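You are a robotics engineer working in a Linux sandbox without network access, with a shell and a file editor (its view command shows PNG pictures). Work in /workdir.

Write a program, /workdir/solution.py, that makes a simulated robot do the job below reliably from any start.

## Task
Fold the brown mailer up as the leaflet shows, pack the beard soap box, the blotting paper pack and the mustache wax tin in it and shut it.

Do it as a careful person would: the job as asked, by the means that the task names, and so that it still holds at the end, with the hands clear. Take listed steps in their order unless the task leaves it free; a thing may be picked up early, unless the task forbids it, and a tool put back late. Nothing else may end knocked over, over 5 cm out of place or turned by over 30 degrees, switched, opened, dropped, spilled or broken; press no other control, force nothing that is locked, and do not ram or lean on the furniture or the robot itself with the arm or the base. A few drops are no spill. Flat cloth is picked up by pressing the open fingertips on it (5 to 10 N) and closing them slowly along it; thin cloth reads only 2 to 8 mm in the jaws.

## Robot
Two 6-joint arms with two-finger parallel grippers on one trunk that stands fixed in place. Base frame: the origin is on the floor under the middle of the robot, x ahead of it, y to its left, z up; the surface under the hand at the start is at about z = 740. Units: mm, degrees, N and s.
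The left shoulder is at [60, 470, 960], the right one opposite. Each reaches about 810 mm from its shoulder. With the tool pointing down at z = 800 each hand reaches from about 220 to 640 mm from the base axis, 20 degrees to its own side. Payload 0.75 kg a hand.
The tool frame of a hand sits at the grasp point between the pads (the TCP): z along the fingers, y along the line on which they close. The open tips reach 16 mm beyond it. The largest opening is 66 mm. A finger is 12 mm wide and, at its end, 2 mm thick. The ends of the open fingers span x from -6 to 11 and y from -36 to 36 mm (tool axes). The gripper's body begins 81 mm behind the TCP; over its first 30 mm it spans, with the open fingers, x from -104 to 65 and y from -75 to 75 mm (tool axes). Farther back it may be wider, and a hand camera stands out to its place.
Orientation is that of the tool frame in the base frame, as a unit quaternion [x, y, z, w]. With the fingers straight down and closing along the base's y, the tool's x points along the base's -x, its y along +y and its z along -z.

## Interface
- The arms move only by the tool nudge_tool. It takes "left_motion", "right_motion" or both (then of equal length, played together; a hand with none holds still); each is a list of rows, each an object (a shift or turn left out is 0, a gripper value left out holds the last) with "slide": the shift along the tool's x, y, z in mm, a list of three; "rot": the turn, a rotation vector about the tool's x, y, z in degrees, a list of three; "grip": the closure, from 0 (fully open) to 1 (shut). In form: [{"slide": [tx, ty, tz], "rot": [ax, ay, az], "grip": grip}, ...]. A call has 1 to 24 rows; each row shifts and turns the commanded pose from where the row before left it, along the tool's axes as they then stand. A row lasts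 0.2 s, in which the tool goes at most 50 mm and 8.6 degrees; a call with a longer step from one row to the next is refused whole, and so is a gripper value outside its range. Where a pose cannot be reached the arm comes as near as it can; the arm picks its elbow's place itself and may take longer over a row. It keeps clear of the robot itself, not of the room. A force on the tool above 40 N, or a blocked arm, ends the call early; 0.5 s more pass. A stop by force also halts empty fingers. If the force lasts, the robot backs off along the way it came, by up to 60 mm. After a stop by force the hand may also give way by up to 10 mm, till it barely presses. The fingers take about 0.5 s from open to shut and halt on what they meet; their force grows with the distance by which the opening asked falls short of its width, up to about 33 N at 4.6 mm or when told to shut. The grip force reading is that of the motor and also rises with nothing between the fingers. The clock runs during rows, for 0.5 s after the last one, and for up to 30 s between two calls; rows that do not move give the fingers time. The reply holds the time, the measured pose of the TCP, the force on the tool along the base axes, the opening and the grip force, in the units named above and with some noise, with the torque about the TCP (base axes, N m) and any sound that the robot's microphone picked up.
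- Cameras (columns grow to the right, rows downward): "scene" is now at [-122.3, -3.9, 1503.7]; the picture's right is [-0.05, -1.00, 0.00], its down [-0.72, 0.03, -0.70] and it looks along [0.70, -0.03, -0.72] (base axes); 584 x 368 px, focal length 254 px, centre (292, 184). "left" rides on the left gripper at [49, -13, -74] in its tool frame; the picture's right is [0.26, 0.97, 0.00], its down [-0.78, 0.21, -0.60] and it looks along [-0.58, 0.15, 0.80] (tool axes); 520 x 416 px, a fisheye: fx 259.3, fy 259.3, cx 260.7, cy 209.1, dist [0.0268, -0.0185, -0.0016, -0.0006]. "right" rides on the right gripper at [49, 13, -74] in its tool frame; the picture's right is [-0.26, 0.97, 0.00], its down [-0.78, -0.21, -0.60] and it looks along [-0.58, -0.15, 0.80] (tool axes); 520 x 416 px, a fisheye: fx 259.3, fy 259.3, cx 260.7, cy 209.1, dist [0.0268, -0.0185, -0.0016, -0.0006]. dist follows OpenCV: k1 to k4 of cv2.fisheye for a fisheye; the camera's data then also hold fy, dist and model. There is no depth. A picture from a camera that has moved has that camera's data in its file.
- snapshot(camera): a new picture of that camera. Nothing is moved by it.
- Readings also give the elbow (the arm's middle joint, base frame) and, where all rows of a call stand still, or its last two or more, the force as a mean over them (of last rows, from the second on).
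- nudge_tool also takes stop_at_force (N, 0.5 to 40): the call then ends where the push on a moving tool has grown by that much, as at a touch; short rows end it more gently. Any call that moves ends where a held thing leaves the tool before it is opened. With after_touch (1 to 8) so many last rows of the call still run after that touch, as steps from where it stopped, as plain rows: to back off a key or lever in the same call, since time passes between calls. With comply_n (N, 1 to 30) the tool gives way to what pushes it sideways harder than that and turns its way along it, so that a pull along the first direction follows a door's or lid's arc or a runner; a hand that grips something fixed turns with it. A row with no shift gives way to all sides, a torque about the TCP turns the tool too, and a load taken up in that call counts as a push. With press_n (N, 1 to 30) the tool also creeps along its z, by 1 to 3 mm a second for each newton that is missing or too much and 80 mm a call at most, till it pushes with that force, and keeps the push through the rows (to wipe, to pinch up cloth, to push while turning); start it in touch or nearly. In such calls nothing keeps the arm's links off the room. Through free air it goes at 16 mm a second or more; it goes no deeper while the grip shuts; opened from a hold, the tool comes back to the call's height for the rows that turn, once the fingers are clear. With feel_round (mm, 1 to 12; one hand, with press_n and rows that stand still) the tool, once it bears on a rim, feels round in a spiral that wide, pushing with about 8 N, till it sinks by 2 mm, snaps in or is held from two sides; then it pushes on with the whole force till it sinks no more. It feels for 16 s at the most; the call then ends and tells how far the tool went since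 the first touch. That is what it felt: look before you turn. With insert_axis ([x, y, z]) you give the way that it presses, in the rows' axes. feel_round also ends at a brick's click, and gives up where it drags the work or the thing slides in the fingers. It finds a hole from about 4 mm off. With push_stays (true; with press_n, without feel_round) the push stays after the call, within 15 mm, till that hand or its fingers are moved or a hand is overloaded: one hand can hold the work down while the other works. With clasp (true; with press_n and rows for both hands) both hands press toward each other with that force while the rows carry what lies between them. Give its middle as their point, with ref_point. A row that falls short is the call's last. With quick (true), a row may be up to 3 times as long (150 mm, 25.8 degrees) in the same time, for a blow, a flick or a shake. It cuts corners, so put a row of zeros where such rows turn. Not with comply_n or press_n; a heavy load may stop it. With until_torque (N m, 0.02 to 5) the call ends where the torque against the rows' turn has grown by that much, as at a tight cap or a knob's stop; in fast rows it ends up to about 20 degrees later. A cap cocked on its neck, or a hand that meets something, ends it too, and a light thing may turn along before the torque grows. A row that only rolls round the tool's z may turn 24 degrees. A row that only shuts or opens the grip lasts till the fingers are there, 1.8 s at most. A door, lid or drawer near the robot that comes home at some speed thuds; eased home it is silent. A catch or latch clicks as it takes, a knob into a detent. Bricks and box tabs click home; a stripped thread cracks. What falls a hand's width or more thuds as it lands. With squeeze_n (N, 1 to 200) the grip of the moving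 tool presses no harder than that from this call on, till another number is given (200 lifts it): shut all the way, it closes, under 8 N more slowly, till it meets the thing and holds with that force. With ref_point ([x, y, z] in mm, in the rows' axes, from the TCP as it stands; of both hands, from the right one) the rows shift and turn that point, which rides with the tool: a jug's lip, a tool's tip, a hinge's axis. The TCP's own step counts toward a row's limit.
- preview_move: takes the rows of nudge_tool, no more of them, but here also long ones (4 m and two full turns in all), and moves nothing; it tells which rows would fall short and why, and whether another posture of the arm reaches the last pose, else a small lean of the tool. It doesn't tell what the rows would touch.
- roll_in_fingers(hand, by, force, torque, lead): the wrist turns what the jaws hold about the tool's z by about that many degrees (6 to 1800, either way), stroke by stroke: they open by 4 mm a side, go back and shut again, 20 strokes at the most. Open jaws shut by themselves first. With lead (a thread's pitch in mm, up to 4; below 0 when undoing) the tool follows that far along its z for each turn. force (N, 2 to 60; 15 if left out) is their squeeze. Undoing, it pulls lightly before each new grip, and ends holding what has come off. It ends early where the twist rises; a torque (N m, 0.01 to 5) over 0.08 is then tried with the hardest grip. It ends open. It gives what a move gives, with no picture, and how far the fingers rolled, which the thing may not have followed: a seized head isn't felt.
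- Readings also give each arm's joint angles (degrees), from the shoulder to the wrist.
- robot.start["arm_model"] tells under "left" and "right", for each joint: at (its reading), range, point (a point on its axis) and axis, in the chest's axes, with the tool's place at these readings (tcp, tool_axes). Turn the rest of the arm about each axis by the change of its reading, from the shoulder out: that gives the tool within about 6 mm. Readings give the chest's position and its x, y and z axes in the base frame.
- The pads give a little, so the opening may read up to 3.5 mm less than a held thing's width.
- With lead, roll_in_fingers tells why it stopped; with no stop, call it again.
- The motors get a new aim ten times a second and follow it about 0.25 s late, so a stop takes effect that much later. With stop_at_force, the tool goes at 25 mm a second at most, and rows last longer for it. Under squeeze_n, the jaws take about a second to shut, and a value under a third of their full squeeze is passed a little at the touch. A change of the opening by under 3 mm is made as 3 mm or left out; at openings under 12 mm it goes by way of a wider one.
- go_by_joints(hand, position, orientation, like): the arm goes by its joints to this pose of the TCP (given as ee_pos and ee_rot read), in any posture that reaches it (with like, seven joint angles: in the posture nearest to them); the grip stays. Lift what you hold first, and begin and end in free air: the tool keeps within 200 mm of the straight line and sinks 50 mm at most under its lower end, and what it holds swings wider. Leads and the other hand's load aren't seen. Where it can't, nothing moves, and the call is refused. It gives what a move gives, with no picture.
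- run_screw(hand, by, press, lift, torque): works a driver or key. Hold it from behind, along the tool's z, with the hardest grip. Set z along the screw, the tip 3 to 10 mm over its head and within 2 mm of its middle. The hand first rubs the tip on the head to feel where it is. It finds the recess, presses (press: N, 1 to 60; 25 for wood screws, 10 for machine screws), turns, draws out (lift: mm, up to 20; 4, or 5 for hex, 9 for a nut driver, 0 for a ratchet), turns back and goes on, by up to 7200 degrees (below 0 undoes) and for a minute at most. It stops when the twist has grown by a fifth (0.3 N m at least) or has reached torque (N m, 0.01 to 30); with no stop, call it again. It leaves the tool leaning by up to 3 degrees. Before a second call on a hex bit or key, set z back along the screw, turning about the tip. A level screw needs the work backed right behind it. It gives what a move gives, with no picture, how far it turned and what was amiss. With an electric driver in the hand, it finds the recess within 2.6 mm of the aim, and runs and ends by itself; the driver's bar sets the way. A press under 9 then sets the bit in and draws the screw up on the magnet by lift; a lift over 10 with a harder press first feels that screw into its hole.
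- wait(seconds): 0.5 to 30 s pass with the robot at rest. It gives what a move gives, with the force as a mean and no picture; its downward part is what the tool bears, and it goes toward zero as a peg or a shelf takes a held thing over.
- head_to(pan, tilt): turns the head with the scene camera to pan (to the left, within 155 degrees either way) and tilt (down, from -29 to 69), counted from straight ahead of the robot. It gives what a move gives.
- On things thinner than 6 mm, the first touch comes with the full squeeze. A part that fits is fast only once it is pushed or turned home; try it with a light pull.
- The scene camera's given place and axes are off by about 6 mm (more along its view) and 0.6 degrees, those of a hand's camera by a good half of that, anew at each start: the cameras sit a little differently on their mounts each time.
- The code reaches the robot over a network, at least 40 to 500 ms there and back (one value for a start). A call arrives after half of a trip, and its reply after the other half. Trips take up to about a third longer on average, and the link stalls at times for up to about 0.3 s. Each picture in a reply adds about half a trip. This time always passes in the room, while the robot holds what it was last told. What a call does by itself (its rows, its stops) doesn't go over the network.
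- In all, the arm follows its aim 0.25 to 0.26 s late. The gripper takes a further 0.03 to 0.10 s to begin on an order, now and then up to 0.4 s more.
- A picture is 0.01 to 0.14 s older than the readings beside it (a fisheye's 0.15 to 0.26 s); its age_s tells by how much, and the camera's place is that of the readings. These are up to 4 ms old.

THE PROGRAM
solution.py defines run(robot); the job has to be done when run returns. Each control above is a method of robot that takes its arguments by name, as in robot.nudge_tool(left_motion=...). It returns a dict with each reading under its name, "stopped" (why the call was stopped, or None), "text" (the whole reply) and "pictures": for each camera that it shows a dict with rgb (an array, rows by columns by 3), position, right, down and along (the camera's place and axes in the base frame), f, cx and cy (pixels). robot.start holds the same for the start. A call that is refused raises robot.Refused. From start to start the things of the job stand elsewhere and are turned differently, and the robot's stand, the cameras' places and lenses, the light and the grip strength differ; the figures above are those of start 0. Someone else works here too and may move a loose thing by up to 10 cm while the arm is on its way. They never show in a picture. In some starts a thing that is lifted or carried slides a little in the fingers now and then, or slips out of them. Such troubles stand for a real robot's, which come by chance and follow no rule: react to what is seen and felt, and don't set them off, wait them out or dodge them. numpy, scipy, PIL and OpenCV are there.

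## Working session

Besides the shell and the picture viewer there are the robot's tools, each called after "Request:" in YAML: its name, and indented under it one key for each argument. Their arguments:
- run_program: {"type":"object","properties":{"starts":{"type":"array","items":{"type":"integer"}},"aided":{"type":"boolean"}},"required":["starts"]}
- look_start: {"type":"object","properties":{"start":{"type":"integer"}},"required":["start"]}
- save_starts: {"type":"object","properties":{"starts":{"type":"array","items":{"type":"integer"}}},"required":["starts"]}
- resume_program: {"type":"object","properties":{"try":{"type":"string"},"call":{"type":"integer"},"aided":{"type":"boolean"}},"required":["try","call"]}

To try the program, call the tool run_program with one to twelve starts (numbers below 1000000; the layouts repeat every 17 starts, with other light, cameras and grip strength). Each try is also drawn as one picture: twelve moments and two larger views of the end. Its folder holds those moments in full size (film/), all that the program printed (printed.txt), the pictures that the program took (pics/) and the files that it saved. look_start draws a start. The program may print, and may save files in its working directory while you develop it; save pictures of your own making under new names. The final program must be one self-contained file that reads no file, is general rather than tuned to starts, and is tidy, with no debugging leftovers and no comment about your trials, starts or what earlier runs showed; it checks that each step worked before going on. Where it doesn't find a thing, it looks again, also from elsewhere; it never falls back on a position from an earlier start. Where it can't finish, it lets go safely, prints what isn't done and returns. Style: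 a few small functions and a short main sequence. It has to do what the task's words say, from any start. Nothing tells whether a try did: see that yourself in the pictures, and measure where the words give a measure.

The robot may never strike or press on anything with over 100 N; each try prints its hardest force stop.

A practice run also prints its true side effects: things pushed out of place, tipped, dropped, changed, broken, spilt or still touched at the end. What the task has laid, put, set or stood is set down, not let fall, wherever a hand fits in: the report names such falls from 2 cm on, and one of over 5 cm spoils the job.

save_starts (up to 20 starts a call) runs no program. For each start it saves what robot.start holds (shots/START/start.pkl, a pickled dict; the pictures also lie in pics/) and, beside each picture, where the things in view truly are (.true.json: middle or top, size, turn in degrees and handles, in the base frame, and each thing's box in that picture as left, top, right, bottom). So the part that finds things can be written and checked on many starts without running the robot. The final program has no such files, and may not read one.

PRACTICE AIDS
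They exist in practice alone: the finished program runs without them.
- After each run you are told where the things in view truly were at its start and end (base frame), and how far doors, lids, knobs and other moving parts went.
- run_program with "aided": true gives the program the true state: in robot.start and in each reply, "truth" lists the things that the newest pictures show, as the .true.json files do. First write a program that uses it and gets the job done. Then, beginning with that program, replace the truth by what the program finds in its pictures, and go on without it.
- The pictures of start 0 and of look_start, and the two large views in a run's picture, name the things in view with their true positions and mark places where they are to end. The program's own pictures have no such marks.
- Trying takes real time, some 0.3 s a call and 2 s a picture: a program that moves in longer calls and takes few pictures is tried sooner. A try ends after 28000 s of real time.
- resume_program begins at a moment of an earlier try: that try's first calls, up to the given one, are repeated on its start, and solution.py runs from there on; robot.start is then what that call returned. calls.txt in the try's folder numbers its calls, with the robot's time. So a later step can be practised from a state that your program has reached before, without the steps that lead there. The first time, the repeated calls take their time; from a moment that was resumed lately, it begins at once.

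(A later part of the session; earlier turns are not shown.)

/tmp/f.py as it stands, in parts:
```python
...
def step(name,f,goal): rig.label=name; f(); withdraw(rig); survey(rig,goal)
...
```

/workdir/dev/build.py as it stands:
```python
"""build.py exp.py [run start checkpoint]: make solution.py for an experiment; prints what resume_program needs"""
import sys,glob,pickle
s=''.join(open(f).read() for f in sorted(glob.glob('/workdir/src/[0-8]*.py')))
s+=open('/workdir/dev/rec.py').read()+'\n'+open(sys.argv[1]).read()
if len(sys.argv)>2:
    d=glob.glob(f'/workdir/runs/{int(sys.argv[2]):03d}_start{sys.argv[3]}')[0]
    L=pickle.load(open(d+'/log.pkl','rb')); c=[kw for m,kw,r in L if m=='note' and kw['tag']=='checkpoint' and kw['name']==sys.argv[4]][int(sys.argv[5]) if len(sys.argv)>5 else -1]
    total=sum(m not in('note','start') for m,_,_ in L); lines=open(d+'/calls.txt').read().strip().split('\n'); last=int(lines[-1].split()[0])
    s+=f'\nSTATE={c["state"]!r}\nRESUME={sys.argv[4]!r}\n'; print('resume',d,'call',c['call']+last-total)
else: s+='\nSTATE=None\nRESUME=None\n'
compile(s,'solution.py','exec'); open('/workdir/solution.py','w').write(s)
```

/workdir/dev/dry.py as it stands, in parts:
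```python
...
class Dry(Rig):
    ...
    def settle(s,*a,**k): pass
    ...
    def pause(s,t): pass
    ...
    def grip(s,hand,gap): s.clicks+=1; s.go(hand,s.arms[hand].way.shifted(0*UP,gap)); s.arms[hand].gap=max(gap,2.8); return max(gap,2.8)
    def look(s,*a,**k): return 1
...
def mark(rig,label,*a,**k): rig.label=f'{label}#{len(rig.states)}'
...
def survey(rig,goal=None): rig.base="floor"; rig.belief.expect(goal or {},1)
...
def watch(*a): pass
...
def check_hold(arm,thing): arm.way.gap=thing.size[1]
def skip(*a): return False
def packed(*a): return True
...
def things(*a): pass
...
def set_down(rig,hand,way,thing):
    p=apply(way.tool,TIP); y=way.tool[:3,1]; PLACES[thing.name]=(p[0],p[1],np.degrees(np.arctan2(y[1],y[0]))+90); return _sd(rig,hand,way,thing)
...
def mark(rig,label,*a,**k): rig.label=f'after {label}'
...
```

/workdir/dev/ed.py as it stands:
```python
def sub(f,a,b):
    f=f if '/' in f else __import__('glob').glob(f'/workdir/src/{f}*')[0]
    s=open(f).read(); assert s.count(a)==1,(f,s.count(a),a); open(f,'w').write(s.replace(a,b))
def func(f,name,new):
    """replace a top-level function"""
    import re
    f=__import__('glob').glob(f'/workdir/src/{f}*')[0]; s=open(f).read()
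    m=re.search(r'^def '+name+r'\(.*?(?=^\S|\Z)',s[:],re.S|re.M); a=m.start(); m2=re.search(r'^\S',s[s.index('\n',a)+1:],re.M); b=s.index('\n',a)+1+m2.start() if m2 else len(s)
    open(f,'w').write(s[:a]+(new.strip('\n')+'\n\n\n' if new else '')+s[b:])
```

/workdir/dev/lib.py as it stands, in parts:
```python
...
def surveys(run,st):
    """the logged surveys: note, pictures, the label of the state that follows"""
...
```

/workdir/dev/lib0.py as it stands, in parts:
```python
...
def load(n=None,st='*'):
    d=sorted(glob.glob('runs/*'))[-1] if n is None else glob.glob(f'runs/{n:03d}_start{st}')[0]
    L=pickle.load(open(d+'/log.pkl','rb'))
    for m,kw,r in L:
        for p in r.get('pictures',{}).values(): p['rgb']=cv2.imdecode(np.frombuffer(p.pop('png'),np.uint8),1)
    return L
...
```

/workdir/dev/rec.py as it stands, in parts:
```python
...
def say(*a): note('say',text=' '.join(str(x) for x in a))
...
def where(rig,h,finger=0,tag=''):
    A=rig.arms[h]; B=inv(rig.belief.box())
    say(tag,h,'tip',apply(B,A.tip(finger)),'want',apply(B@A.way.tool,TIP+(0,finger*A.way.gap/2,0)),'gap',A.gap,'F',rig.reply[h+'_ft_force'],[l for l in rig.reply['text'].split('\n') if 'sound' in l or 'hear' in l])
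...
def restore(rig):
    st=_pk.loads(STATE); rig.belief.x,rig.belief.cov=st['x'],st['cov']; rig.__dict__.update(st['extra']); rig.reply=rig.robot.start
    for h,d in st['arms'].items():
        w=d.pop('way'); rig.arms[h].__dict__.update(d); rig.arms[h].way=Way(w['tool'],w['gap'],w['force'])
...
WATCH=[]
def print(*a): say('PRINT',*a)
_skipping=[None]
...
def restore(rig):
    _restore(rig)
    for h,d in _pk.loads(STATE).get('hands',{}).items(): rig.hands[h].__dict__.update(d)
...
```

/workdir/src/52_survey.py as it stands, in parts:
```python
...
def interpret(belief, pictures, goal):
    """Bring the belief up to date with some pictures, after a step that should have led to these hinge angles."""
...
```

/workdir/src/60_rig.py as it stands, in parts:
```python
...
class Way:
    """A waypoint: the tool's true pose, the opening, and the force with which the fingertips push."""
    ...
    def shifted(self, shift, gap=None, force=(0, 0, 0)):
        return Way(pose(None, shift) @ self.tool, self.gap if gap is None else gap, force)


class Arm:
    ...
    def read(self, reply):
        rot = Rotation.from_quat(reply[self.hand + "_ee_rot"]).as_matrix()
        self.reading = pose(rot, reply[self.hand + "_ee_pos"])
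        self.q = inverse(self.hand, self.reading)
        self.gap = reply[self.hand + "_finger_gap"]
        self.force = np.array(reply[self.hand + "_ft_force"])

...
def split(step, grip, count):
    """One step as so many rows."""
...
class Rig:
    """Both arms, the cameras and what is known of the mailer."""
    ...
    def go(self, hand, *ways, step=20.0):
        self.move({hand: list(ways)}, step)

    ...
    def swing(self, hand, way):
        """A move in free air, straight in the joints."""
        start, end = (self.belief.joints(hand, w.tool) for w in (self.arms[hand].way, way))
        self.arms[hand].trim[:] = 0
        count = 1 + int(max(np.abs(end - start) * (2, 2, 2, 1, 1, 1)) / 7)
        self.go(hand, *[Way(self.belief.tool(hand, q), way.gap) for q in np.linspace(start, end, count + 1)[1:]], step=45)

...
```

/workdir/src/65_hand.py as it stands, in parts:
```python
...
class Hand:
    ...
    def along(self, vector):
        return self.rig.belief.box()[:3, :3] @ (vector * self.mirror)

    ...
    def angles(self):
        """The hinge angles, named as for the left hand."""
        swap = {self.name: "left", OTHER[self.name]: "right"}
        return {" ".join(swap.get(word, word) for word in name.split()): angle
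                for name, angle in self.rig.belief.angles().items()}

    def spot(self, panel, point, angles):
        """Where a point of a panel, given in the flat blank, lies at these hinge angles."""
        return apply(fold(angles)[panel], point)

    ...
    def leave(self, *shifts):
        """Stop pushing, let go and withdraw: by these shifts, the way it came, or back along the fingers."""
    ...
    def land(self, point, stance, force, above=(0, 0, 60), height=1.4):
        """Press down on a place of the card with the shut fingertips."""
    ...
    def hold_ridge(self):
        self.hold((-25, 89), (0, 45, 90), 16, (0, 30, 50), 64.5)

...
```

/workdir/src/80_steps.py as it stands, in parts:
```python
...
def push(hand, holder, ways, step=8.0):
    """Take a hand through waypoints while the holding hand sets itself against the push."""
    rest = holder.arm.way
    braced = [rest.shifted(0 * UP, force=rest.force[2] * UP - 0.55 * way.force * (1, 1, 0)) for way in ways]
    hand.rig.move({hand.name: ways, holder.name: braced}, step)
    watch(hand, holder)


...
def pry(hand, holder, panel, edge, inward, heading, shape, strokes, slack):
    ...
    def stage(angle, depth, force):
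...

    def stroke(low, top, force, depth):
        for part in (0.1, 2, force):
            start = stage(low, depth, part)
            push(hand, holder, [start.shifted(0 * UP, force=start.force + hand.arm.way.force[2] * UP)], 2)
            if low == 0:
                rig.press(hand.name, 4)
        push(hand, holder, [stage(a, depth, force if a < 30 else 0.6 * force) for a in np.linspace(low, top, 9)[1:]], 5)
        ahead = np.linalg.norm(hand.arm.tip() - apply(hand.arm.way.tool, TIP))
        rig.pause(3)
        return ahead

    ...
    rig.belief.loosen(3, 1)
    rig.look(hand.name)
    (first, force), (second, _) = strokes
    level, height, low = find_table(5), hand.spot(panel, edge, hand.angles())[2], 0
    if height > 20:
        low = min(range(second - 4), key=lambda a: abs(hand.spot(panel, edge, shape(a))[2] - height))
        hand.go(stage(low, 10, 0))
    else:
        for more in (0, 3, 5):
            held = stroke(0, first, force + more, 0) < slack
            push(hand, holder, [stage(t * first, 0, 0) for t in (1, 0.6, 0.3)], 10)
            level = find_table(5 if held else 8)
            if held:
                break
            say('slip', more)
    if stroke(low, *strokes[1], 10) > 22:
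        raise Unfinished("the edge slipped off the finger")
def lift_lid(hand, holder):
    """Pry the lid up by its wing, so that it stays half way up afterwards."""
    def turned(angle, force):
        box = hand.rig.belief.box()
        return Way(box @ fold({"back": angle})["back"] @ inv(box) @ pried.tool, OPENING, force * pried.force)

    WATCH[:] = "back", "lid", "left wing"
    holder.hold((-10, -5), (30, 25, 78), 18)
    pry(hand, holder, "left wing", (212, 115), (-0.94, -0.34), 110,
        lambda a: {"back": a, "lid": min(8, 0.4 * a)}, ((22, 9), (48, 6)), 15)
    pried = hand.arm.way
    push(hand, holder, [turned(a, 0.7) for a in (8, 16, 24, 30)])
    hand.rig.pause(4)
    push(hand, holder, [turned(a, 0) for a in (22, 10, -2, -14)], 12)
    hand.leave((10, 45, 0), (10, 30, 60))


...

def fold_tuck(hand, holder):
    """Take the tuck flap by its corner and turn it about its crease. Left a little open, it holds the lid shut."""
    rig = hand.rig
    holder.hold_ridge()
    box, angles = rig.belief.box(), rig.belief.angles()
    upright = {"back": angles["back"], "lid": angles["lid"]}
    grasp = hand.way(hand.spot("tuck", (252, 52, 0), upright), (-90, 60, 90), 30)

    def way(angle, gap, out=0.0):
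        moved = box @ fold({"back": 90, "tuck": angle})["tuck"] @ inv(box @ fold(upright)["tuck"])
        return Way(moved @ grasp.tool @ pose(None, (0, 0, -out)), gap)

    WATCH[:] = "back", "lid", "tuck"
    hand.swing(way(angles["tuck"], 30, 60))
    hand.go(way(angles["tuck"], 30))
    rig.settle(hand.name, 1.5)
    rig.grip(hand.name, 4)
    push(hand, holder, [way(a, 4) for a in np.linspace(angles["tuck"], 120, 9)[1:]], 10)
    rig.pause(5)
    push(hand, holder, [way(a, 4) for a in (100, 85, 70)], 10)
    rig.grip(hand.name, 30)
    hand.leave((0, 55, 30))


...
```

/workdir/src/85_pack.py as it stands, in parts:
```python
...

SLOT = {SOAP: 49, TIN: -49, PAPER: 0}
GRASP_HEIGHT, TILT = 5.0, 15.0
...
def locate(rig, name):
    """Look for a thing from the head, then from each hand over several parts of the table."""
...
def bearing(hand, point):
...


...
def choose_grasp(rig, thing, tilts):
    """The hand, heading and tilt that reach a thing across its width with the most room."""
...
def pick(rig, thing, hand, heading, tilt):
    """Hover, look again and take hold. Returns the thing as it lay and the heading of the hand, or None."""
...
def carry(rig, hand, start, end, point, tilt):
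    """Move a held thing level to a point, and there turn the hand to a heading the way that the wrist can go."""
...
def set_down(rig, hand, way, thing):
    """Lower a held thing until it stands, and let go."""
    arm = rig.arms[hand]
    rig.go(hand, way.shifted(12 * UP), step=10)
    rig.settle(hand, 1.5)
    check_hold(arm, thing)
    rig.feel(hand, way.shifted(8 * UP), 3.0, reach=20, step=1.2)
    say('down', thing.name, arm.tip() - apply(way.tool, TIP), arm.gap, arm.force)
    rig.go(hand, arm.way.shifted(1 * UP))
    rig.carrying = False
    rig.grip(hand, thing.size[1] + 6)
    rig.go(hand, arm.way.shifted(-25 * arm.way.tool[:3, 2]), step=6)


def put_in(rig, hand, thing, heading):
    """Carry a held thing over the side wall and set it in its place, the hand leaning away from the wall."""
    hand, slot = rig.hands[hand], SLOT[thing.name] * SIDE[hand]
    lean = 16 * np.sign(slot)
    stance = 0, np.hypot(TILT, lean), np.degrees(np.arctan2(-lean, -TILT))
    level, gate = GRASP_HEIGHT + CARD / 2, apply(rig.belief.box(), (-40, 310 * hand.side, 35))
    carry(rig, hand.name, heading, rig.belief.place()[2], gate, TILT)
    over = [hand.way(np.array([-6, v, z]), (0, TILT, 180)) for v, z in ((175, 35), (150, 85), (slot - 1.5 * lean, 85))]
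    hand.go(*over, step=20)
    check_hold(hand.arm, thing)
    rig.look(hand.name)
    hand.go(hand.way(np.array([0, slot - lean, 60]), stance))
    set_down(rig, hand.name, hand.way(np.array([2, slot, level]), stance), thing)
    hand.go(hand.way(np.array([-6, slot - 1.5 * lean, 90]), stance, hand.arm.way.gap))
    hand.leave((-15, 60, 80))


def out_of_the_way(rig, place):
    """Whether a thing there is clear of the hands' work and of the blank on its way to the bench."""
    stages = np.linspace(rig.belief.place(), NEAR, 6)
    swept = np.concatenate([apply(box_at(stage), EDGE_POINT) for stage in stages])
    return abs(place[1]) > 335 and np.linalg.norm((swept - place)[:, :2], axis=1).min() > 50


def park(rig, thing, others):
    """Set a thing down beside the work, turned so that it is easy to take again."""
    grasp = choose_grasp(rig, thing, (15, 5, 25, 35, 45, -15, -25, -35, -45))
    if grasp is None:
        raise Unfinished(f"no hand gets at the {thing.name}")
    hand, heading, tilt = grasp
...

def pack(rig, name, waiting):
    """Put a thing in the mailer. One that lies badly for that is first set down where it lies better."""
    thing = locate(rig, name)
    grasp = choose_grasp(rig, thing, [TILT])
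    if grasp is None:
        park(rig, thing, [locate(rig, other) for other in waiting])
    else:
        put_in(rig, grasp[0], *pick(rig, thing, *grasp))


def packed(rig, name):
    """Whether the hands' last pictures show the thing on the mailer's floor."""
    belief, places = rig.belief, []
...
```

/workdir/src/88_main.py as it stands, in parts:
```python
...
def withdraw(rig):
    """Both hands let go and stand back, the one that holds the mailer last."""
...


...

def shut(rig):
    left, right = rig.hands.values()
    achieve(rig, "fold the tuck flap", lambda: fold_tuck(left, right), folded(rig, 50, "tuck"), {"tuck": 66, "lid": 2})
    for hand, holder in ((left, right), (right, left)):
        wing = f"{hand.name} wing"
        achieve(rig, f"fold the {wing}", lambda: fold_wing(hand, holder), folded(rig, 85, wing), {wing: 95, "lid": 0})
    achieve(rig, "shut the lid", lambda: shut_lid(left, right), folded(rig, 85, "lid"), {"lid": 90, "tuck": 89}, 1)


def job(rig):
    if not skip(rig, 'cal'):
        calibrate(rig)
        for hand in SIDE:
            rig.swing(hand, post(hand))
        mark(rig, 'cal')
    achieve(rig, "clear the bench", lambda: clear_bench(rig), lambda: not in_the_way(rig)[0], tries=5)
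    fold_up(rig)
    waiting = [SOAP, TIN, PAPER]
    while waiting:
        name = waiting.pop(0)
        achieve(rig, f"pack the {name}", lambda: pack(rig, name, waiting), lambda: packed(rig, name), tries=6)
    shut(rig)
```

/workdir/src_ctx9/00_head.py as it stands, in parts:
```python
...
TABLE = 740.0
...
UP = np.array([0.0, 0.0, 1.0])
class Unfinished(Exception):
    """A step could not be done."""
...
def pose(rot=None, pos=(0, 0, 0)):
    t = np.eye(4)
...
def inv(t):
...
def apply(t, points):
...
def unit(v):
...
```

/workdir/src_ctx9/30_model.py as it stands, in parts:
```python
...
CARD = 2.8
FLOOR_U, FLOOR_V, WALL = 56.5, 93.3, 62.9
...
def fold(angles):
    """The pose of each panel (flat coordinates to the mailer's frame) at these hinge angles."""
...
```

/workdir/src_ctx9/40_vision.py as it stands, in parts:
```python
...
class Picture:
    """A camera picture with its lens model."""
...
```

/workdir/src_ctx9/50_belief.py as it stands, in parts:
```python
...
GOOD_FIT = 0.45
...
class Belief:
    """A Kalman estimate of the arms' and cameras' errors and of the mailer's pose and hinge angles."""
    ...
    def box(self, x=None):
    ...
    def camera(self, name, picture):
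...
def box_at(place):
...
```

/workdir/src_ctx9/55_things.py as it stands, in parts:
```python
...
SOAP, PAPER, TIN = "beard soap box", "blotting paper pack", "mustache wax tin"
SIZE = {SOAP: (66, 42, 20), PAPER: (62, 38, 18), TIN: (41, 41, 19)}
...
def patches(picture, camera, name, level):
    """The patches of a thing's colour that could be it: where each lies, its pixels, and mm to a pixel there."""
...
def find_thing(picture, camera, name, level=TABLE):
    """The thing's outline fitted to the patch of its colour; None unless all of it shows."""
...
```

```bash
cd /workdir; python3 - <<'EOF'
import pickle,glob,numpy as np
for s in (38,41,43,44,39,33,31):
    L=pickle.load(open(f'runs/051_start{s}/log.pkl','rb')); on=False
    for m,kw,r in L:
        if m=='note' and kw['tag']=='state' and kw['label'].startswith('pack the blot'): on=True
        if on and m=='note' and kw['tag']=='survey':
            print(s,*[f"{k} {kw['angles'][k]:.1f}({kw['post'][k]:.1f})" for k in ('back','lid','tuck')],kw['true'],kw['err'].round(1)); break
EOF
cat src/50_belief.py
```

```text
38 back 89.4(89.2) lid 5.6(6.1) tuck -0.3(-0.0) [379.  14.   4.] [ 1.2 -1.6  0.4]
41 back 89.4(89.2) lid 3.5(4.0) tuck -0.4(-0.0) [360.  19.   1.] [ 1.4 -3.8  0.4]
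43 back 89.5(90.8) lid 3.7(1.4) tuck -0.5(0.0) [373.  13.   2.] [ 0.9 -2.8 -0.9]
44 back 89.4(89.7) lid 4.3(3.9) tuck -0.5(-0.0) [369.   8.   1.] [ 3.4 -0.6 -0.4]
39 back 89.4(88.2) lid 1.6(3.3) tuck -0.5(-0.0) [371.  15.   1.] [ 1.7 -2.2 -0. ]
33 back 89.4(87.9) lid 0.2(2.3) tuck -0.4(-0.0) [368.  20.   1.] [ 2.1 -1.5 -0.3]
31 back 89.5(89.9) lid 3.1(2.5) tuck -0.5(-0.0) [355.  12.   0.] [ 0.6 -2.3  0.2]
# ---------------------------------------------------------------- calibration and tracking

# Corners of a finger's outline: tool x, distance outward from its gripping face, tool z.
FINGER_CORNERS = np.array([[-10.92, 2.57, -10.4], [-1.52, 0.01, 16.12], [7.59, 0.14, 16.39],
                           [8.1, 1.84, 16.78], [13.12, 12.31, -7.87]])
MOUNT_SPREAD = np.array([2.5, 2.5, 3.5, 0.3, 0.3, 0.3])
GOOD_FIT = 0.45


def camera_mount(hand):
    s = SIDE[hand]
    axes = np.array([[0.256 * s, 0.9667, 0], [-0.7756, 0.2055 * s, -0.5969], [-0.577, 0.1528 * s, 0.8023]]).T
    return pose(Rotation.from_matrix(axes).as_matrix(), [48.55, -13.0 * s, -73.8])


def fit_fingers(picture, hand, gap):
    """How a hand's camera really sits on its mount, from the outline of the open fingers."""
    points, tangents = [], []
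    for sign in (1, -1):
        corners = (FINGER_CORNERS + (0, gap / 2, 0)) * (1, sign, 1)
        for a, b in corners[[(0, 1), (1, 2), (3, 4)]]:
            points += list(np.linspace(0.85 * a + 0.15 * b, 0.15 * a + 0.85 * b, 8))
            tangents += [unit(b - a) * sign] * 8

    def pixels(x, shift=0):
        return picture.project(apply(inv(camera_mount(hand) @ small_pose(x)), np.array(points) + shift))

    x, prior, red = np.zeros(6), np.diag(MOUNT_SPREAD ** -2), picture.rgb[..., 0]
    for reach in (26, 16, 10, 5, 3, 2):
        at, offsets = pixels(x), np.arange(-reach - 1, reach + 1.1, 0.5)
        normals = unit(pixels(x, tangents) - at)[:, ::-1] * (1, -1)
        step = profiles(red, at + 0.75 * normals, normals, offsets) - profiles(red, at - 0.75 * normals, normals, offsets)
        step *= profiles(picture.light, at - 3 * normals, normals, offsets) < 0.4 * picture.white
        found, height = best_peak(step / picture.white, offsets, reach)
        slope = np.array([np.sum((pixels(x + d) - at) * normals, 1) / 0.01 for d in np.eye(6) * 0.01]).T
        dx = np.zeros(6)
        for scale in np.geomspace(reach, max(reach / 4, 0.6), 5):
            w = (height > 0.06) / (1 + ((found - slope @ dx) / scale) ** 2) / max(1.0, scale) ** 2
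            information = slope.T @ (slope * w[:, None]) + prior
            dx = np.linalg.solve(information, slope.T @ (w * found) - prior @ x)
        x = x + dx
    return x, np.linalg.inv(information), np.mean((height > 0.06) & (np.abs(found) < 1))


class Belief:
    """A Kalman estimate of the arms' and cameras' errors and of the mailer's pose and hinge angles."""

    JOINTS = {"left": slice(0, 6), "right": slice(6, 12)}
    BASE = {"left": slice(12, 18), "right": slice(18, 24)}
    CAMERA = {"left": slice(24, 30), "right": slice(30, 36), "scene": slice(36, 42)}
    JITTER, BOX, PLACE = slice(42, 48), slice(48, 54), [48, 49, 53]
    HINGE = {name: 54 + k for k, name in enumerate(HINGES)}

    def __init__(self):
        self.x = np.zeros(54 + len(HINGES))
        self.cov = np.diag(np.concatenate([
            [1.0, 0.5, 0.6, 2.5, 1.2, 2.5] * 2, [3, 3, 1.5, 0.3, 0.3, 0.05] * 2, MOUNT_SPREAD, MOUNT_SPREAD,
            [5, 5, 8, 0.6, 0.6, 0.6], [1] * 6, [20, 20, 0.05, 0.02, 0.02, 4], [0.05] * len(HINGES)]) ** 2)

    def reset(self, part, mean, spread):
        """Forget what was known of a part of the state."""
        index = np.atleast_1d(np.arange(len(self.x))[part])
        self.cov[index, :] = self.cov[:, index] = 0
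        self.cov[np.ix_(index, index)] = spread if np.ndim(spread) == 2 else np.diag(np.ones(len(index)) * np.square(spread))
        self.x[part] = mean

    def loosen(self, shift, degrees):
        """The mailer may have slid and turned by about so much."""
        self.cov[self.BOX, self.BOX] += np.diag(np.square([shift, shift, 0, 0, 0, degrees]))

    def expect(self, angles, spread):
        for name, angle in angles.items():
            self.reset(self.HINGE[name], angle, spread)

    def angles(self, x=None):
        x = self.x if x is None else x
        return {name: x[k] for name, k in self.HINGE.items()}

    def place(self):
        """The mailer's x, y and heading."""
        return self.x[self.PLACE]

    def near(self, place, shift, degrees):
        x, y, heading = self.place() - place
        return np.hypot(x, y) < shift and abs(heading) < degrees

    def box(self, x=None):
        b = (self.x if x is None else x)[self.BOX]
        return pose(rz(b[5]) @ rx(b[3]) @ ry(b[4]), b[:3] + (TABLE + CARD / 2) * UP)

    def base(self, hand, x):
        return pose(None, shoulder(hand)) @ small_pose(x[self.BASE[hand]]) @ pose(None, -shoulder(hand))

    def tool(self, hand, q, x=None):
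        """Where the tool truly is at these joint readings."""
        x = self.x if x is None else x
        return self.base(hand, x) @ forward(hand, q + x[self.JOINTS[hand]])

    def joints(self, hand, tool):
        """The joint readings at which the tool truly is there."""
        return inverse(hand, inv(self.base(hand, self.x)) @ tool) - self.x[self.JOINTS[hand]]

    def camera_model(self, name, picture):
        """The camera's true pose as a function of the state."""
        if name == "scene":
            return lambda x: picture.pose @ small_pose(x[self.CAMERA[name]])
        mount = camera_mount(name)
        q = inverse(name, picture.pose @ inv(mount))
        return lambda x: self.tool(name, q, x) @ small_pose(x[self.JITTER]) @ mount @ small_pose(x[self.CAMERA[name]])

    def camera(self, name, picture):
        return self.camera_model(name, picture)(self.x)

    def update(self, name, picture, reaches):
        """Take in a picture of the mailer. Returns the share of the expected edges that it shows."""
        self.reset(self.JITTER, 0, [0.5, 0.5, 0.4, 0.12, 0.12, 0.12])
        camera = self.camera_model(name, picture)
        x, cov, edges = fit_mailer(picture, lambda x: (inv(self.box(x)) @ camera(x), self.angles(x)),
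                                   self.x, self.cov, reaches)
        share = edges["agree"].sum() / ((~edges["hidden"]).sum() + 10)
        self.edges = edges
        if share > GOOD_FIT:
            self.x, self.cov = x, (cov + cov.T) / 2
        return share


def box_at(place):
    return pose(rz(place[2]), (place[0], place[1], TABLE + CARD / 2))


def table_view(picture, camera, xs, ys, z=TABLE):
    """The pixels at which a grid of places at height z is seen."""
    grid = np.stack(np.meshgrid(xs, ys, [z], indexing="ij"), -1)[:, :, 0]
    return picture.project(apply(inv(camera), grid))


def find_blank(picture, camera):
    """The flat blank's x, y and heading, by matching its outline with the brown patch on the table."""
    cell = 4.0
    xs, ys = np.arange(-200, 900, cell), np.arange(-700, 700, cell)
    pixels = table_view(picture, camera, xs, ys)
    warmth = sample(picture.warmth, pixels)
    usable = picture.inside(pixels) & (sample(picture.light, pixels) > 0.4 * picture.white)
    usable &= ((xs > 200) & (xs < 700))[:, None]
    brown = np.abs(warmth - np.percentile(warmth[usable], 40) - 0.45) < 0.24
    evidence = np.where(usable, np.where(brown, 1, -1), 0).astype(np.float32)
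    span = np.arange(-80, 81) * cell
    grid = np.stack(np.meshgrid(span, span, [0], indexing="ij"), -1)[:, :, 0]
    best = (-np.inf,)
    for heading in range(-70, 71, 2):
        shape = (panel_at(grid @ rz(heading)) != 255).astype(np.float32)
        score = cv2.matchTemplate(evidence, shape, cv2.TM_CCORR) / shape.sum()
        i, j = np.unravel_index(score.argmax(), score.shape)
        best = max(best, (score[i, j], xs[i + 80], ys[j + 80], heading))
    return best[1:] if best[0] > 0.35 else None
```

```bash
cd /workdir; cat dev/lib.py | head -70; cat dev/sv.py; cat dev/ed.py; python3 - <<'EOF'
import json
t=json.load(open('/workdir/shots/0/pics/000_scene.true.json')) if __import__('os').path.exists('/workdir/shots/0/pics/000_scene.true.json') else None
import glob; f=glob.glob('/workdir/shots/0/**/*scene.true.json',recursive=True)[0]; t=json.load(open(f))
for x in (t if isinstance(t,list) else t['things']):
    if 'inside' in x['name']: print(x)
EOF
```

```text
import glob,pickle,json,sys,os
for _f in sorted(glob.glob('/workdir/src/[0-8]*.py')): exec(compile(open(_f).read(),_f,'exec'))
sys.path.insert(0,'/workdir/dev')
from lib0 import sheet,load,pics
def overlay(p,edges=None,camera=None,angles=None,s=2):
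    im=cv2.resize(p['rgb'],None,fx=s,fy=s,interpolation=cv2.INTER_CUBIC)
    if camera is not None:
        P=Picture(p); poses=fold(angles)
        for n in NAMES:
            o=np.array(PANELS[n][3],float); o=np.vstack([np.linspace(a,b,8) for a,b in zip(o,np.roll(o,-1,0))])
            c=apply(inv(camera)@poses[n],np.c_[o,np.zeros(len(o))]); q=(P.project(c)+.5)*s-.5
            if c[:,2].min()>5: cv2.polylines(im,[(q*4).astype(np.int32)],True,(0,120,255),1,cv2.LINE_AA,2)
    if edges is not None:
        for a,g,h in zip(edges['at'],edges['agree'],edges['hidden']):
            cv2.circle(im,tuple((((a+.5)*s-.5)*4).astype(int)),5,(0,255,0) if g else (120,120,120) if h else (255,0,0),-1,cv2.LINE_AA,2)
    return im
TRUE=np.load('/workdir/dev/true_poses.npy')
def mpose(x,y,yaw): return pose(rz(yaw),[x,y,TABLE+CARD/2])
def true_pose(st): x,y,a=TRUE[st%17]; return mpose(x,y,a+90)
def rpose(r,h): return pose(Rotation.from_quat(r[h+'_ee_rot']).as_matrix(),r[h+'_ee_pos'])
def plot(series,path='/tmp/a.png',cols=3,size=(420,300)):
    """series: list of (title,[(x,y),...])"""
    ims=[]
    for title,cs in series:
        im=np.full((size[1],size[0],3),255,np.uint8); X=np.concatenate([c[0] for c in cs]); Y=np.concatenate([c[1] for c in cs])
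        x0,x1,y0,y1=X.min(),X.max()+1e-9,Y.min(),Y.max()+1e-9
        f=lambda x,y:(int(45+(x-x0)/(x1-x0)*(size[0]-60)),int(size[1]-25-(y-y0)/(y1-y0)*(size[1]-55)))
        for t in np.linspace(0,1,5):
            x,y=x0+t*(x1-x0),y0+t*(y1-y0); cv2.line(im,f(x,y0),f(x,y1),(225,225,225)); cv2.line(im,f(x0,y),f(x1,y),(225,225,225))
            cv2.putText(im,f'{x:.3g}',(f(x,y0)[0]-15,size[1]-8),0,.35,(0,0,0)); cv2.putText(im,f'{y:.3g}',(2,f(x0,y)[1]),0,.35,(0,0,0))
        for (x,y),col in zip(cs,[(0,0,200),(200,0,0),(0,150,0),(200,120,0),(150,0,150),(0,150,150)]*3):
            pts=[f(a,b) for a,b in zip(x,y)]; cv2.polylines(im,[np.array(pts)],False,col,1,cv2.LINE_AA)
            for p in pts: cv2.circle(im,p,2,col,-1)
        ims.append(im)
    sheet(ims,path,cols,labels=[s[0] for s in series])
def surveys(run,st):
    """the logged surveys: note, pictures, the label of the state that follows"""
    L=load(run,st); out=[]; T={}
    short=lambda n:n[13:].replace('lid wing','wing').replace('wall top','top').replace(' wall','').replace(' flap','')
    for i,(m,kw,r) in enumerate(L):
        T.update({short(t['name']):t['now'] for t in r.get('truth') or [] if 'now' in t})
        if m=='note' and kw['tag']=='survey':
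            kw['angles']=dict(T)
            P=[p for m2,_,r2 in L[max(0,i-12):i] if m2=='snapshot' for p in r2['pictures'].values()][-len(kw['names']):]
            lab=next((k['label'] for m2,k,_ in L[i:] if m2=='note' and k['tag']=='state'),'')
            out.append((kw,P,lab))
    return out
"""sv.py run/starts: the real survey on logged pictures"""
exec(open('/workdir/dev/lib.py').read())
import time, multiprocessing as mp
sh=lambda k:k.replace('left ','L').replace('right ','R').replace('front ear','fe').replace('back ear','be').replace('outer','o').replace('inner','i').replace('top','t').replace('wing','w').replace('front','F').replace('back','B')
exec(os.environ.get('SET',''))
def one(a):
    run,st=a; S=surveys(run,st); out=[]; angles=S[0][0]['prior']; bias=None
    for i,(k,P,lab) in enumerate(S):
        B=Belief(); B.x,B.cov=k['x'].copy(),k['cov'].copy(); B.expect(angles,1)
        if bias is None: bias=B.place()-k['true']
        t=time.time(); sh_=interpret(B,{c:Picture(p) for c,p in zip(k['names'],P)},({**k["goal"],"back":95,"front":82} if lab.startswith("raise the back") and k["goal"] else k["goal"])); angles=B.angles()
        bad=[f"{sh(n)} {k['angles'][n]:.0f}({angles[n]:.0f})" for n in k['angles'] if abs(angles[n]-k['angles'][n])>float(os.environ.get('TOL',7)) and (n in k['goal'] or n in('front','back','lid'))]
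        e=B.place()-k['true']-bias
        if bad or min(sh_)<0.5 or np.abs(e).max()>3 or os.environ.get('ALL'): out.append(f"{st}/{i} {lab[:18]} {np.round(sh_,2)} e{e.round(1)} "+' '.join(bad))
    return f'{st}: {len(S)} surveys\n'+'\n'.join(out)
if __name__=='__main__':
    jobs=[(int(a.split('/')[0]),int(s)) for a in sys.argv[1:] for s in a.split('/')[1].split(',')]
    with mp.Pool(2) as p: print('\n'.join(p.map(one,jobs)))
def sub(f,a,b):
    f=f if '/' in f else __import__('glob').glob(f'/workdir/src/{f}*')[0]
    s=open(f).read(); assert s.count(a)==1,(f,s.count(a),a); open(f,'w').write(s.replace(a,b))
def func(f,name,new):
    """replace a top-level function"""
    import re
    f=__import__('glob').glob(f'/workdir/src/{f}*')[0]; s=open(f).read()
    m=re.search(r'^def '+name+r'\(.*?(?=^\S|\Z)',s[:],re.S|re.M); a=m.start(); m2=re.search(r'^\S',s[s.index('\n',a)+1:],re.M); b=s.index('\n',a)+1+m2.start() if m2 else len(s)
    open(f,'w').write(s[:a]+(new.strip('\n')+'\n\n\n' if new else '')+s[b:])
{'name': 'brown mailer inside', 'top': [324.0, 64.0, 743.0], 'size': [142.0, 86.0], 'yaw': -73.0}
```

```bash
cd /workdir; export OMP_NUM_THREADS=1 OPENBLAS_NUM_THREADS=1; cat > dev/pk.py <<'EOF'
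exec(open('/workdir/dev/lib.py').read())
np.set_printoptions(precision=0,suppress=True)
for a in sys.argv[1:]:
  run=int(a.split('/')[0])
  for st in map(int,a.split('/')[1].split(',')):
    S=surveys(run,st)
    for i,(k,P,lab) in enumerate(S):
        if not lab.startswith('pack the blot') or len(P)<3: continue
        B=Belief(); B.x,B.cov=k['x'].copy(),k['cov'].copy(); pics_={c:Picture(p) for c,p in zip(k['names'],P)}; interpret(B,pics_,{})
        T=inv(box_at(k['true'])); out=[]
        for n in SIZE:
            true=apply(T,k['things'][n]['centre'])[:2]; o=n[:2]
            for c in ('left','right','scene'):
                cam=B.camera(c,pics_[c]); t=find_thing(pics_[c],cam,n,TABLE+CARD)
                ps=[apply(inv(B.box()),p)[:2]-true for p,_,_ in patches(pics_[c],cam,n,TABLE+CARD)]
                o+=f" {c[0]}:"+(f"{apply(inv(B.box()),t.place)[:2]-true}" if t else f"~{ps[0]}" if ps else '-')
            out.append(o)
        print(st,*out,sep=' | ')
EOF
python3 dev/pk.py 51/31,33,38,39,41,43,44 49/19,23,37
```

```text
31 | be l:~[ -0. -22.] r:~[-1.  9.] s:[-10.  -1.] | bl l:[-0. -7.] r:[-1.  2.] s:[ 4. -2.] | mu l:[-1. -8.] r:- s:[4. 0.]
33 | be l:~[  1. -24.] r:~[ 2. 10.] s:[9. 1.] | bl l:~[ 2. -6.] r:[2. 6.] s:[-10.   0.] | mu l:[ 1. -9.] r:- s:[ 5. -0.]
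38 | be l:~[  0. -22.] r:~[ 3. 10.] s:~[9. 1.] | bl l:[ 0. -7.] r:[3. 4.] s:~[ 7. -2.] | mu l:[-0. -8.] r:- s:[ 4. -0.]
39 | be l:~[  0. -23.] r:~[1. 9.] s:~[11.  2.] | bl l:[ 1. -9.] r:[2. 4.] s:[ 7. -0.] | mu l:[  0. -11.] r:- s:[4. 0.]
41 | be l:~[  0. -23.] r:~[ 1. 11.] s:[8. 2.] | bl l:[ 0. -6.] r:[1. 4.] s:[-11.   0.] | mu l:[-0. -9.] r:- s:[4. 0.]
43 | be l:~[  0. -23.] r:[2. 9.] s:[9. 0.] | bl l:[ 0. -7.] r:[2. 5.] s:[-11.   0.] | mu l:[  0. -10.] r:- s:[4. 0.]
44 | be l:~[ -0. -25.] r:~[1. 6.] s:~[7. 2.] | bl l:[-0. -7.] r:~[0. 1.] s:[ 6. -2.] | mu l:[ -1. -10.] r:- s:[5. 0.]
19 | be l:~[  1. -26.] r:~[ 3. 10.] s:~[8. 1.] | bl l:[ 1. -6.] r:[2. 4.] s:[-12.   0.] | mu l:[ 1. -9.] r:- s:[5. 1.]
23 | be l:~[  1. -22.] r:~[ 2. 10.] s:[9. 1.] | bl l:[ 1. -8.] r:[1. 5.] s:[ 8. -1.] | mu l:[ 0. -9.] r:- s:[5. 1.]
37 | be l:~[ -1. -27.] r:[0. 9.] s:~[8. 1.] | bl l:[-0. -8.] r:[1. 5.] s:[-10.   1.] | mu l:[  1. -10.] r:- s:[5. 1.]
```

```bash
cd /workdir; cp -r src src_ctx10; python3 - <<'EOF'
import sys; sys.path.insert(0,'dev')
from ed import *
# ---- pry
sub('80','''        push(hand, holder, [stage(a, depth, force if a < 30 else 0.6 * force) for a in np.linspace(low, top, 9)[1:]], 5)
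''','''        angles = low + (top - low) * np.array([0.02, 0.04, 0.07, 0.11, 0.17, 0.25, 0.375, 0.5, 0.625, 0.75, 0.875, 1])
        push(hand, holder, [stage(a, depth, force if a < 30 else 0.6 * force) for a in angles], 5)
''')
sub('80',"for more in (0, 3, 5):","for more in (0, 2, -1):")
sub('80','''(212, 115), (-0.94, -0.34), 110,
        lambda a: {"back": a, "lid": min(8, 0.4 * a)}, ((22, 9), (48, 6)), 15)''','''(212, 115), (-0.89, -0.46), 110,
        lambda a: {"back": a, "lid": min(8, 0.4 * a)}, ((22, 5.5), (48, 5.5)), 12)''')
# ---- tuck
func('80','fold_tuck','''
def fold_tuck(hand, holder):
    """Take the tuck flap by its corner and turn it about its crease. Left a little open, it holds the lid shut."""
    def way(angles, gap, out=0.0):
        moved = box @ fold({**upright, **angles})["tuck"] @ inv(box @ fold(upright)["tuck"])
        return Way(moved @ grasp.tool @ pose(None, (0, 0, -out)), gap)

    WATCH[:] = "back", "lid", "tuck"
    holder.hold_ridge()
    rig, box, now, upright = hand.rig, hand.rig.belief.box(), hand.angles(), {"back": 90}
    grasp = hand.way(hand.spot("tuck", (252, 52, 0), upright), (-90, 60, 90))
    hand.swing(way(now, 40, 60))
    hand.go(way(now, 40))
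    rig.settle(hand.name, 1.5)
    rig.grip(hand.name, 4)
    watch(hand, holder)
    push(hand, holder, [way({"tuck": a}, 4) for a in np.linspace(now["tuck"], 120, 9)[1:]], 10)
    rig.pause(5)
    push(hand, holder, [way({"tuck": a}, 4) for a in (100, 85, 70)], 10)
    rig.grip(hand.name, 30)
    hand.leave((0, 55, 30))
''')
# ---- packing
sub('85',"SLOT = {SOAP: 49, TIN: -49, PAPER: 0}","SLOT = {SOAP: (2, 48), TIN: (14, -49), PAPER: (-6, -2)}")
sub('85',"    rig.grip(hand, thing.size[1] + 6)\n","    rig.grip(hand, thing.size[1] + 3)\n")
func('85','put_in','''
def put_in(rig, hand, thing, heading):
    """Carry a held thing over the side wall and set it in its place, the hand leaning away from wall and lid."""
    hand = rig.hands[hand]
    u, v = SLOT[thing.name] * hand.mirror[:2]
    lean, tilt = 16 * np.round(v / 50), TILT + max(u - 4, 0) / 2
    stance = 0, np.hypot(tilt, lean), np.degrees(np.arctan2(-lean, -tilt))
    carry(rig, hand.name, heading, rig.belief.place()[2], apply(rig.belief.box(), (-40, 310 * hand.side, 35)), TILT)
    over = (-6, 175, 35), (-6, 150, 85), (-6, v - 1.5 * lean, 85)
    hand.go(*[hand.way(np.array(point), (0, TILT, 180)) for point in over], step=20)
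    check_hold(hand.arm, thing)
    rig.look(hand.name)
    hand.go(hand.way(np.array([u - 4, v - lean, 60]), stance))
    set_down(rig, hand.name, hand.way(np.array([u, v, GRASP_HEIGHT + CARD / 2]), stance), thing)
    hand.go(hand.way(np.array([-6, v - 1.5 * lean, 90]), stance, hand.arm.way.gap))
    hand.leave((-15, 60, 80))


def slide(rig, name, start, end):
    """Draw a thing in or beside the mailer to another place, with the fingertips on its top."""
    hand = rig.hands["left" if start[1] > -15 else "right"]
    start, end = start * hand.mirror[:2], end * hand.mirror[:2]
    stance, above = ((0, 20, 180), (-20, 0, 70)) if start[1] < FLOOR_V else ((20, 45, 110), (-10, 30, 70))
    hand.land(start, stance, 6, above, SIZE[name][2] + 1)
    shift, rest = hand.along((*(end - start), 0)), hand.arm.way
    hand.go(rest.shifted(0 * UP, force=rest.force + 2 * unit(shift)), rest.shifted(shift, force=rest.force + 2 * unit(shift)), step=6)
    watch(hand, hand)
    hand.leave()
''')
func('85','pack','''
def pack(rig, name, waiting):
    """Put a thing in the mailer. One that lies badly for that is first moved to where it lies better."""
    thing = locate(rig, name)
    grasp, (u, v, _) = choose_grasp(rig, thing, [TILT]), apply(inv(rig.belief.box()), thing.place)
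    if grasp is not None:
        put_in(rig, grasp[0], *pick(rig, thing, *grasp))
    elif FLOOR_V < abs(v) < 190 and u < FLOOR_U:
        slide(rig, name, (u, v), (-30, 240 * np.sign(v)))
    else:
        park(rig, thing, [locate(rig, other) for other in waiting])
''')
func('85','packed','''
def place_inside(rig, name):
    """Where the last pictures show a thing in the mailer, or None. Walls hide parts of it, so each only tells a bearing."""
    weights, places = [], []
    for camera, picture in rig.pictures.items():
        view = rig.belief.camera(camera, picture)
        for place, _, _ in patches(picture, view, name, TABLE + CARD):
            place, eye = apply(inv(rig.belief.box()), [place, view[:3, 3]])[:, :2]
            if abs(place[0]) < FLOOR_U and abs(place[1]) < 80:
                weights.append(np.eye(2) - 0.98 * np.outer(unit(place - eye), unit(place - eye)))
                places.append(weights[-1] @ place)
    return np.linalg.solve(sum(weights), sum(places)) if len(places) > 1 else None


def arrange(rig, names):
    """Draw back to its place what lies so far off that a wing or the next thing would come down on it."""
    for name in 2 * names:
        place = place_inside(rig, name)
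        say('lies', name[:5], place)
        if place is not None and np.any(np.abs(place - SLOT[name]) > (16, 12 if name == PAPER else 5.5)):
            attempt(rig, f"shift the {name}", lambda: slide(rig, name, place, SLOT[name]))
''')
func('88','achieve','''
def attempt(rig, aim, step, goal=None):
    """Do a step, stand back and look. Returns whether the mailer is seen clearly."""
    try:
        step()
    except Unfinished as trouble:
        print(f"{aim}: {trouble}")
    withdraw(rig)
    clear = np.mean(survey(rig, goal)) > GOOD_FIT
    mark(rig, aim, '')
    return clear


def achieve(rig, aim, step, done, goal=None, tries=3):
    """Try a step until it shows to be done. The goal tells which hinges it moves, and to about where."""
    if skip(rig, aim): return
    if not any(attempt(rig, aim, step, goal) and done() for _ in range(tries)):
        raise Unfinished(f"could not {aim}")
''')
sub('88','''    waiting = [SOAP, TIN, PAPER]
    while waiting:
        name = waiting.pop(0)
        achieve(rig, f"pack the {name}", lambda: pack(rig, name, waiting), lambda: packed(rig, name), tries=6)
''','''    fill(rig)
''')
sub('88','''def shut(rig):''','''def fill(rig):
    order = [SOAP, TIN, PAPER]
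    for count, name in enumerate(order, 1):
        achieve(rig, f"pack the {name}", lambda: pack(rig, name, order[count:]),
                lambda: place_inside(rig, name) is not None, tries=6)
        if hasattr(rig, 'pictures'): arrange(rig, order[:count])


def shut(rig):''')
EOF
cat > dev/e24.py <<'EOF'
VERBOSE=False
def main(robot):
    rig=Rig(robot); restore(rig); _skipping[0]=False; survey(rig); things(rig)
    for name,w in ((TIN,[PAPER]),(PAPER,[])):
        achieve(rig, f"pack the {name}", lambda: pack(rig, name, w), lambda: place_inside(rig, name) is not None, tries=4)
        rig.robot.snapshot(camera='scene'); things(rig); say(*[place_inside(rig,n) for n in SIZE])
        if name==TIN:
            for n,to in ((SOAP,(0,58)),(TIN,(5,-30))):
                attempt(rig,'x',lambda: slide(rig,n,place_inside(rig,n),to)); rig.robot.snapshot(camera='scene'); things(rig)
            arrange(rig,[SOAP,TIN]); rig.robot.snapshot(camera='scene'); things(rig)
EOF
python3 dev/build.py dev/e24.py 51 46 "pack the mustache wax tin" 0
```

```text
resume /workdir/runs/051_start46 call 874
```

Request:
resume_program:
  try: "051_start46"
  call: 874
  aided: true

```text
start 46: the program ran to its end; ended at 1683 s after 166 calls; force stops 0; side effects: none; picture: runs/054_start46/film.png
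truly, at the start (base frame, mm): brown mailer middle [374.0, -102.0, 741.0], turned -126.0 degrees; beard soap box middle [598.0, 322.0, 750.0], turned 32.0 degrees; brown mailer inside top [377.0, -104.0, 743.0], turned -126.0 degrees; blotting paper pack middle [647.0, 126.0, 749.0], turned -45.0 degrees; mustache wax tin middle [433.0, -463.0, 749.0], turned -66.0 degrees; brown mailer right back ear middle [376.0, -246.0, 741.0], turned to 0.0 degrees (shut 90.0, open 0.0); brown mailer right outer wall middle [300.0, -203.0, 741.0], turned to -0.0 degrees (shut 90.0, open 0.0); brown mailer back wall middle [445.0, -154.0, 741.0], turned to -0.0 degrees (shut 90.0, open 0.0); brown mailer right wall top middle [280.0, -231.0, 741.0], turned to 0.0 degrees (shut 90.0, open 0.0); brown mailer right lid wing middle [453.0, -290.0, 741.0], turned to 0.0 degrees (shut 90.0, open 0.0); brown mailer right inner wall middle [259.0, -259.0, 741.0], turned to 0.0 degrees (shut 90.0, open 0.0); brown mailer right front ear middle [236.0, -144.0, 741.0], turned to -0.0 degrees (shut 90.0, open 0.0); brown mailer lid middle [515.0, -205.0, 741.0], turned to -0.0 degrees (shut 90.0, open 0.0); brown mailer front wall middle [303.0, -50.0, 741.0], turned to 0.0 degrees (shut 90.0, open 0.0); brown mailer left back ear middle [511.0, -60.0, 741.0], turned to 0.0 degrees (shut 90.0, open 0.0); brown mailer left front ear middle [371.0, 42.0, 741.0], turned to -0.0 degrees (shut 90.0, open 0.0)
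truly, at the end (base frame, mm): brown mailer middle [357.0, 29.0, 741.0], turned -89.0 degrees; beard soap box middle [356.0, 80.0, 753.0], turned 3.0 degrees; brown mailer inside top [361.0, 30.0, 743.0], turned -89.0 degrees; blotting paper pack middle [350.0, 25.0, 752.0], turned -179.0 degrees; mustache wax tin middle [379.0, -22.0, 752.0], turned 29.0 degrees; brown mailer left lid wing middle [405.0, 136.0, 859.0], turned to 0.5 degrees (shut 90.0, open 0.0); brown mailer right lid wing middle [411.0, -75.0, 860.0], turned to -1.4 degrees (shut 90.0, open 0.0); brown mailer left wall top middle [355.0, 120.0, 805.0], turned to 88.4 degrees (shut 90.0, open 0.0); brown mailer tuck flap middle [399.0, 30.0, 941.0], turned to -0.3 degrees (shut 90.0, open 0.0); brown mailer right wall top middle [360.0, -61.0, 805.0], turned to 80.8 degrees (shut 90.0, open 0.0); brown mailer left outer wall middle [355.0, 123.0, 773.0], turned to 89.6 degrees (shut 90.0, open 0.0); brown mailer left inner wall middle [355.0, 116.0, 774.0], turned to 90.9 degrees (shut 90.0, open 0.0); brown mailer lid middle [408.0, 31.0, 859.0], turned to 7.4 degrees (shut 90.0, open 0.0); brown mailer right outer wall middle [360.0, -64.0, 773.0], turned to 89.6 degrees (shut 90.0, open 0.0); brown mailer right inner wall middle [360.0, -57.0, 775.0], turned to 98.5 degrees (shut 90.0, open 0.0); brown mailer front wall middle [301.0, 28.0, 773.0], turned to 89.7 degrees (shut 90.0, open 0.0)
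truly, parts that move: brown mailer right back ear turns from 90 (shut) to 0 (open) degrees: 0 at the start, -33.6 to 153.8 on the way, 89.5 at the end; brown mailer right outer wall turns from 90 (shut) to 0 (open) degrees: -0 at the start, -0.1 to 90.4 on the way, 89.6 at the end; brown mailer back wall turns from 90 (shut) to 0 (open) degrees: -0 at the start, -0 to 149.8 on the way, 89.4 at the end; brown mailer right wall top turns from 90 (shut) to 0 (open) degrees: 0 at the start, 0 to 99.2 on the way, 80.8 at the end; brown mailer right lid wing turns from 90 (shut) to 0 (open) degrees: 0 at the start, -3.5 to 0 on the way, -1.4 at the end; brown mailer right inner wall turns from 90 (shut) to 0 (open) degrees: 0 at the start, -0.1 to 104.9 on the way, 98.5 at the end; brown mailer right front ear turns from 90 (shut) to 0 (open) degrees: -0 at the start, -62.4 to 156.4 on the way, 89.5 at the end; brown mailer lid turns from 90 (shut) to 0 (open) degrees: -0 at the start, -0 to 31.7 on the way, 7.4 at the end
```

```bash
cd /workdir; dev/ss 54 46 | cut -c1-220
```

```text
/workdir/runs/054_start46
[2] shares 0.79 0.79 0.71 err [ 1.2 -0.8 -0.2] right top 81(90) right inner 98(90) lid 12(4)
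[2] things beard [-0. 50. 12.] yaw 1 tilt 0 blott [ 64. 352.   8.] yaw -66 tilt 0 musta [  20. -134.    8.] yaw 12 tilt 0
[3] | want [-30 240  18] off [ 0.2 -0.8  0.9] gap 0 F [ 1 -2  0] [1 2 0]
[6] shares 0.82 0.78 0.7 err [ 1.3 -0.8 -0.2] right top 81(90) right inner 98(90) lid 12(4) back 89(95)
[6] T pack the mustache wax tin
[10] down mustache wax tin [1.5 0.5 4.2] 40.5 [-1.2 -4.6  4.1]
[13] shares 0.82 0.78 0.7 err [ 1.  -0.4  0.2] right top 81(90) right inner 98(90) lid 11(4) back 89(95)
[13] T pack the mustache wax tin
[14] things beard [-0. 51. 12.] yaw 2 tilt 0 blott [ 63. 352.   8.] yaw -66 tilt 0 musta [ 14. -47.  11.] yaw 27 tilt 0
[14] [-1.1 50.6] None [ 13.8 -47. ]
[14] | want [ 0 58 24] off [2.3 2.5 0.1] gap 0 F [ 1 -4  0] [ 1 -4  0]
[17] shares 0.81 0.8 0.7 err [ 1.9 -0.3  0.6] right top 81(90) right inner 98(90) lid 11(4) back 89(95)
[17] T x
[18] things beard [-0. 51. 12.] yaw 2 tilt 0 blott [ 56. 343.   8.] yaw -65 tilt 0 musta [ 15. -46.  11.] yaw 27 tilt 0
[18] | want [ 5 30 21] off [-7.5 -7.2  0.9] gap 0 F [-2  3  0] [-2 -3  0]
[21] shares 0.89 0.84 0.82 err [ 2.6 -0.4  0.9] right top 81(90) right inner 98(90)
[21] T x
[22] things beard [-0. 51. 12.] yaw 2 tilt 0 blott [ 56. 343.   8.] yaw -65 tilt 0 musta [  4. -29.  11.] yaw 27 tilt 0
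[22] lies beard [ 0.8 52.4]
[22] lies musta [  2.4 -29.2]
[22] | want [14 49 21] off [5.  4.6 0.8] gap 0 F [ 2 -4  0] [2 4 0]
[25] shares 0.9 0.84 0.78 err [ 2.3 -0.4  0.9] right top 81(90) right inner 98(90)
[25] T shift the mustache wax tin
[25] lies beard [ 0.3 52. ]
[25] lies musta [ 19.1 -52.1]
[26] things beard [-0. 51. 12.] yaw 2 tilt 0 blott [ 56. 343.   8.] yaw -65 tilt 0 musta [ 21. -51.  11.] yaw 28 tilt 0
[30] down blotting paper pack [ 1.7 -3.9 -2.7] 36.6 [-2.   1.1  5.6]
[33] shares 0.9 0.83 0.81 err [ 2.2 -0.5  0.9] right top 81(90) right inner 98(90)
[33] T pack the blotting paper pack
[34] things beard [-0. 51. 12.] yaw 2 tilt 0 blott [-7. -4. 11.] yaw 0 tilt 0 musta [ 21. -51.  11.] yaw 28 tilt 0
[34] [-9.1 48.7] [-7.3 -4.7] [ 19.1 -51.4]
```

```bash
cd /workdir; cat > dev/e24.py <<'EOF'
VERBOSE=False
def sl(rig,hand,start,end,h,force,ff):
    hand.land(np.array(start,float),(0,20,180),force,(-20,0,70),h)
    shift, rest = hand.along((*(np.subtract(end,start)), 0)), hand.arm.way
    hand.go(rest.shifted(0 * UP, force=rest.force + ff * unit(shift)), rest.shifted(shift, force=rest.force + ff * unit(shift)), step=6)
    watch(hand,hand); hand.leave(); rig.robot.snapshot(camera='scene'); things(rig)
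def main(robot):
    rig=Rig(robot); restore(rig); _skipping[0]=False; survey(rig); things(rig); left,right=rig.hands.values()
    right.hold_ridge()
    sl(rig,left,(0,50),(0,35),21,8,1)
    sl(rig,left,(0,45),(0,60),21,14,2)
    right.leave()
    sl(rig,left,(64,352),(34,352),17,8,1)
EOF
python3 dev/build.py dev/e24.py 51 46 "pack the mustache wax tin" 0
```

```text
resume /workdir/runs/051_start46 call 874
```

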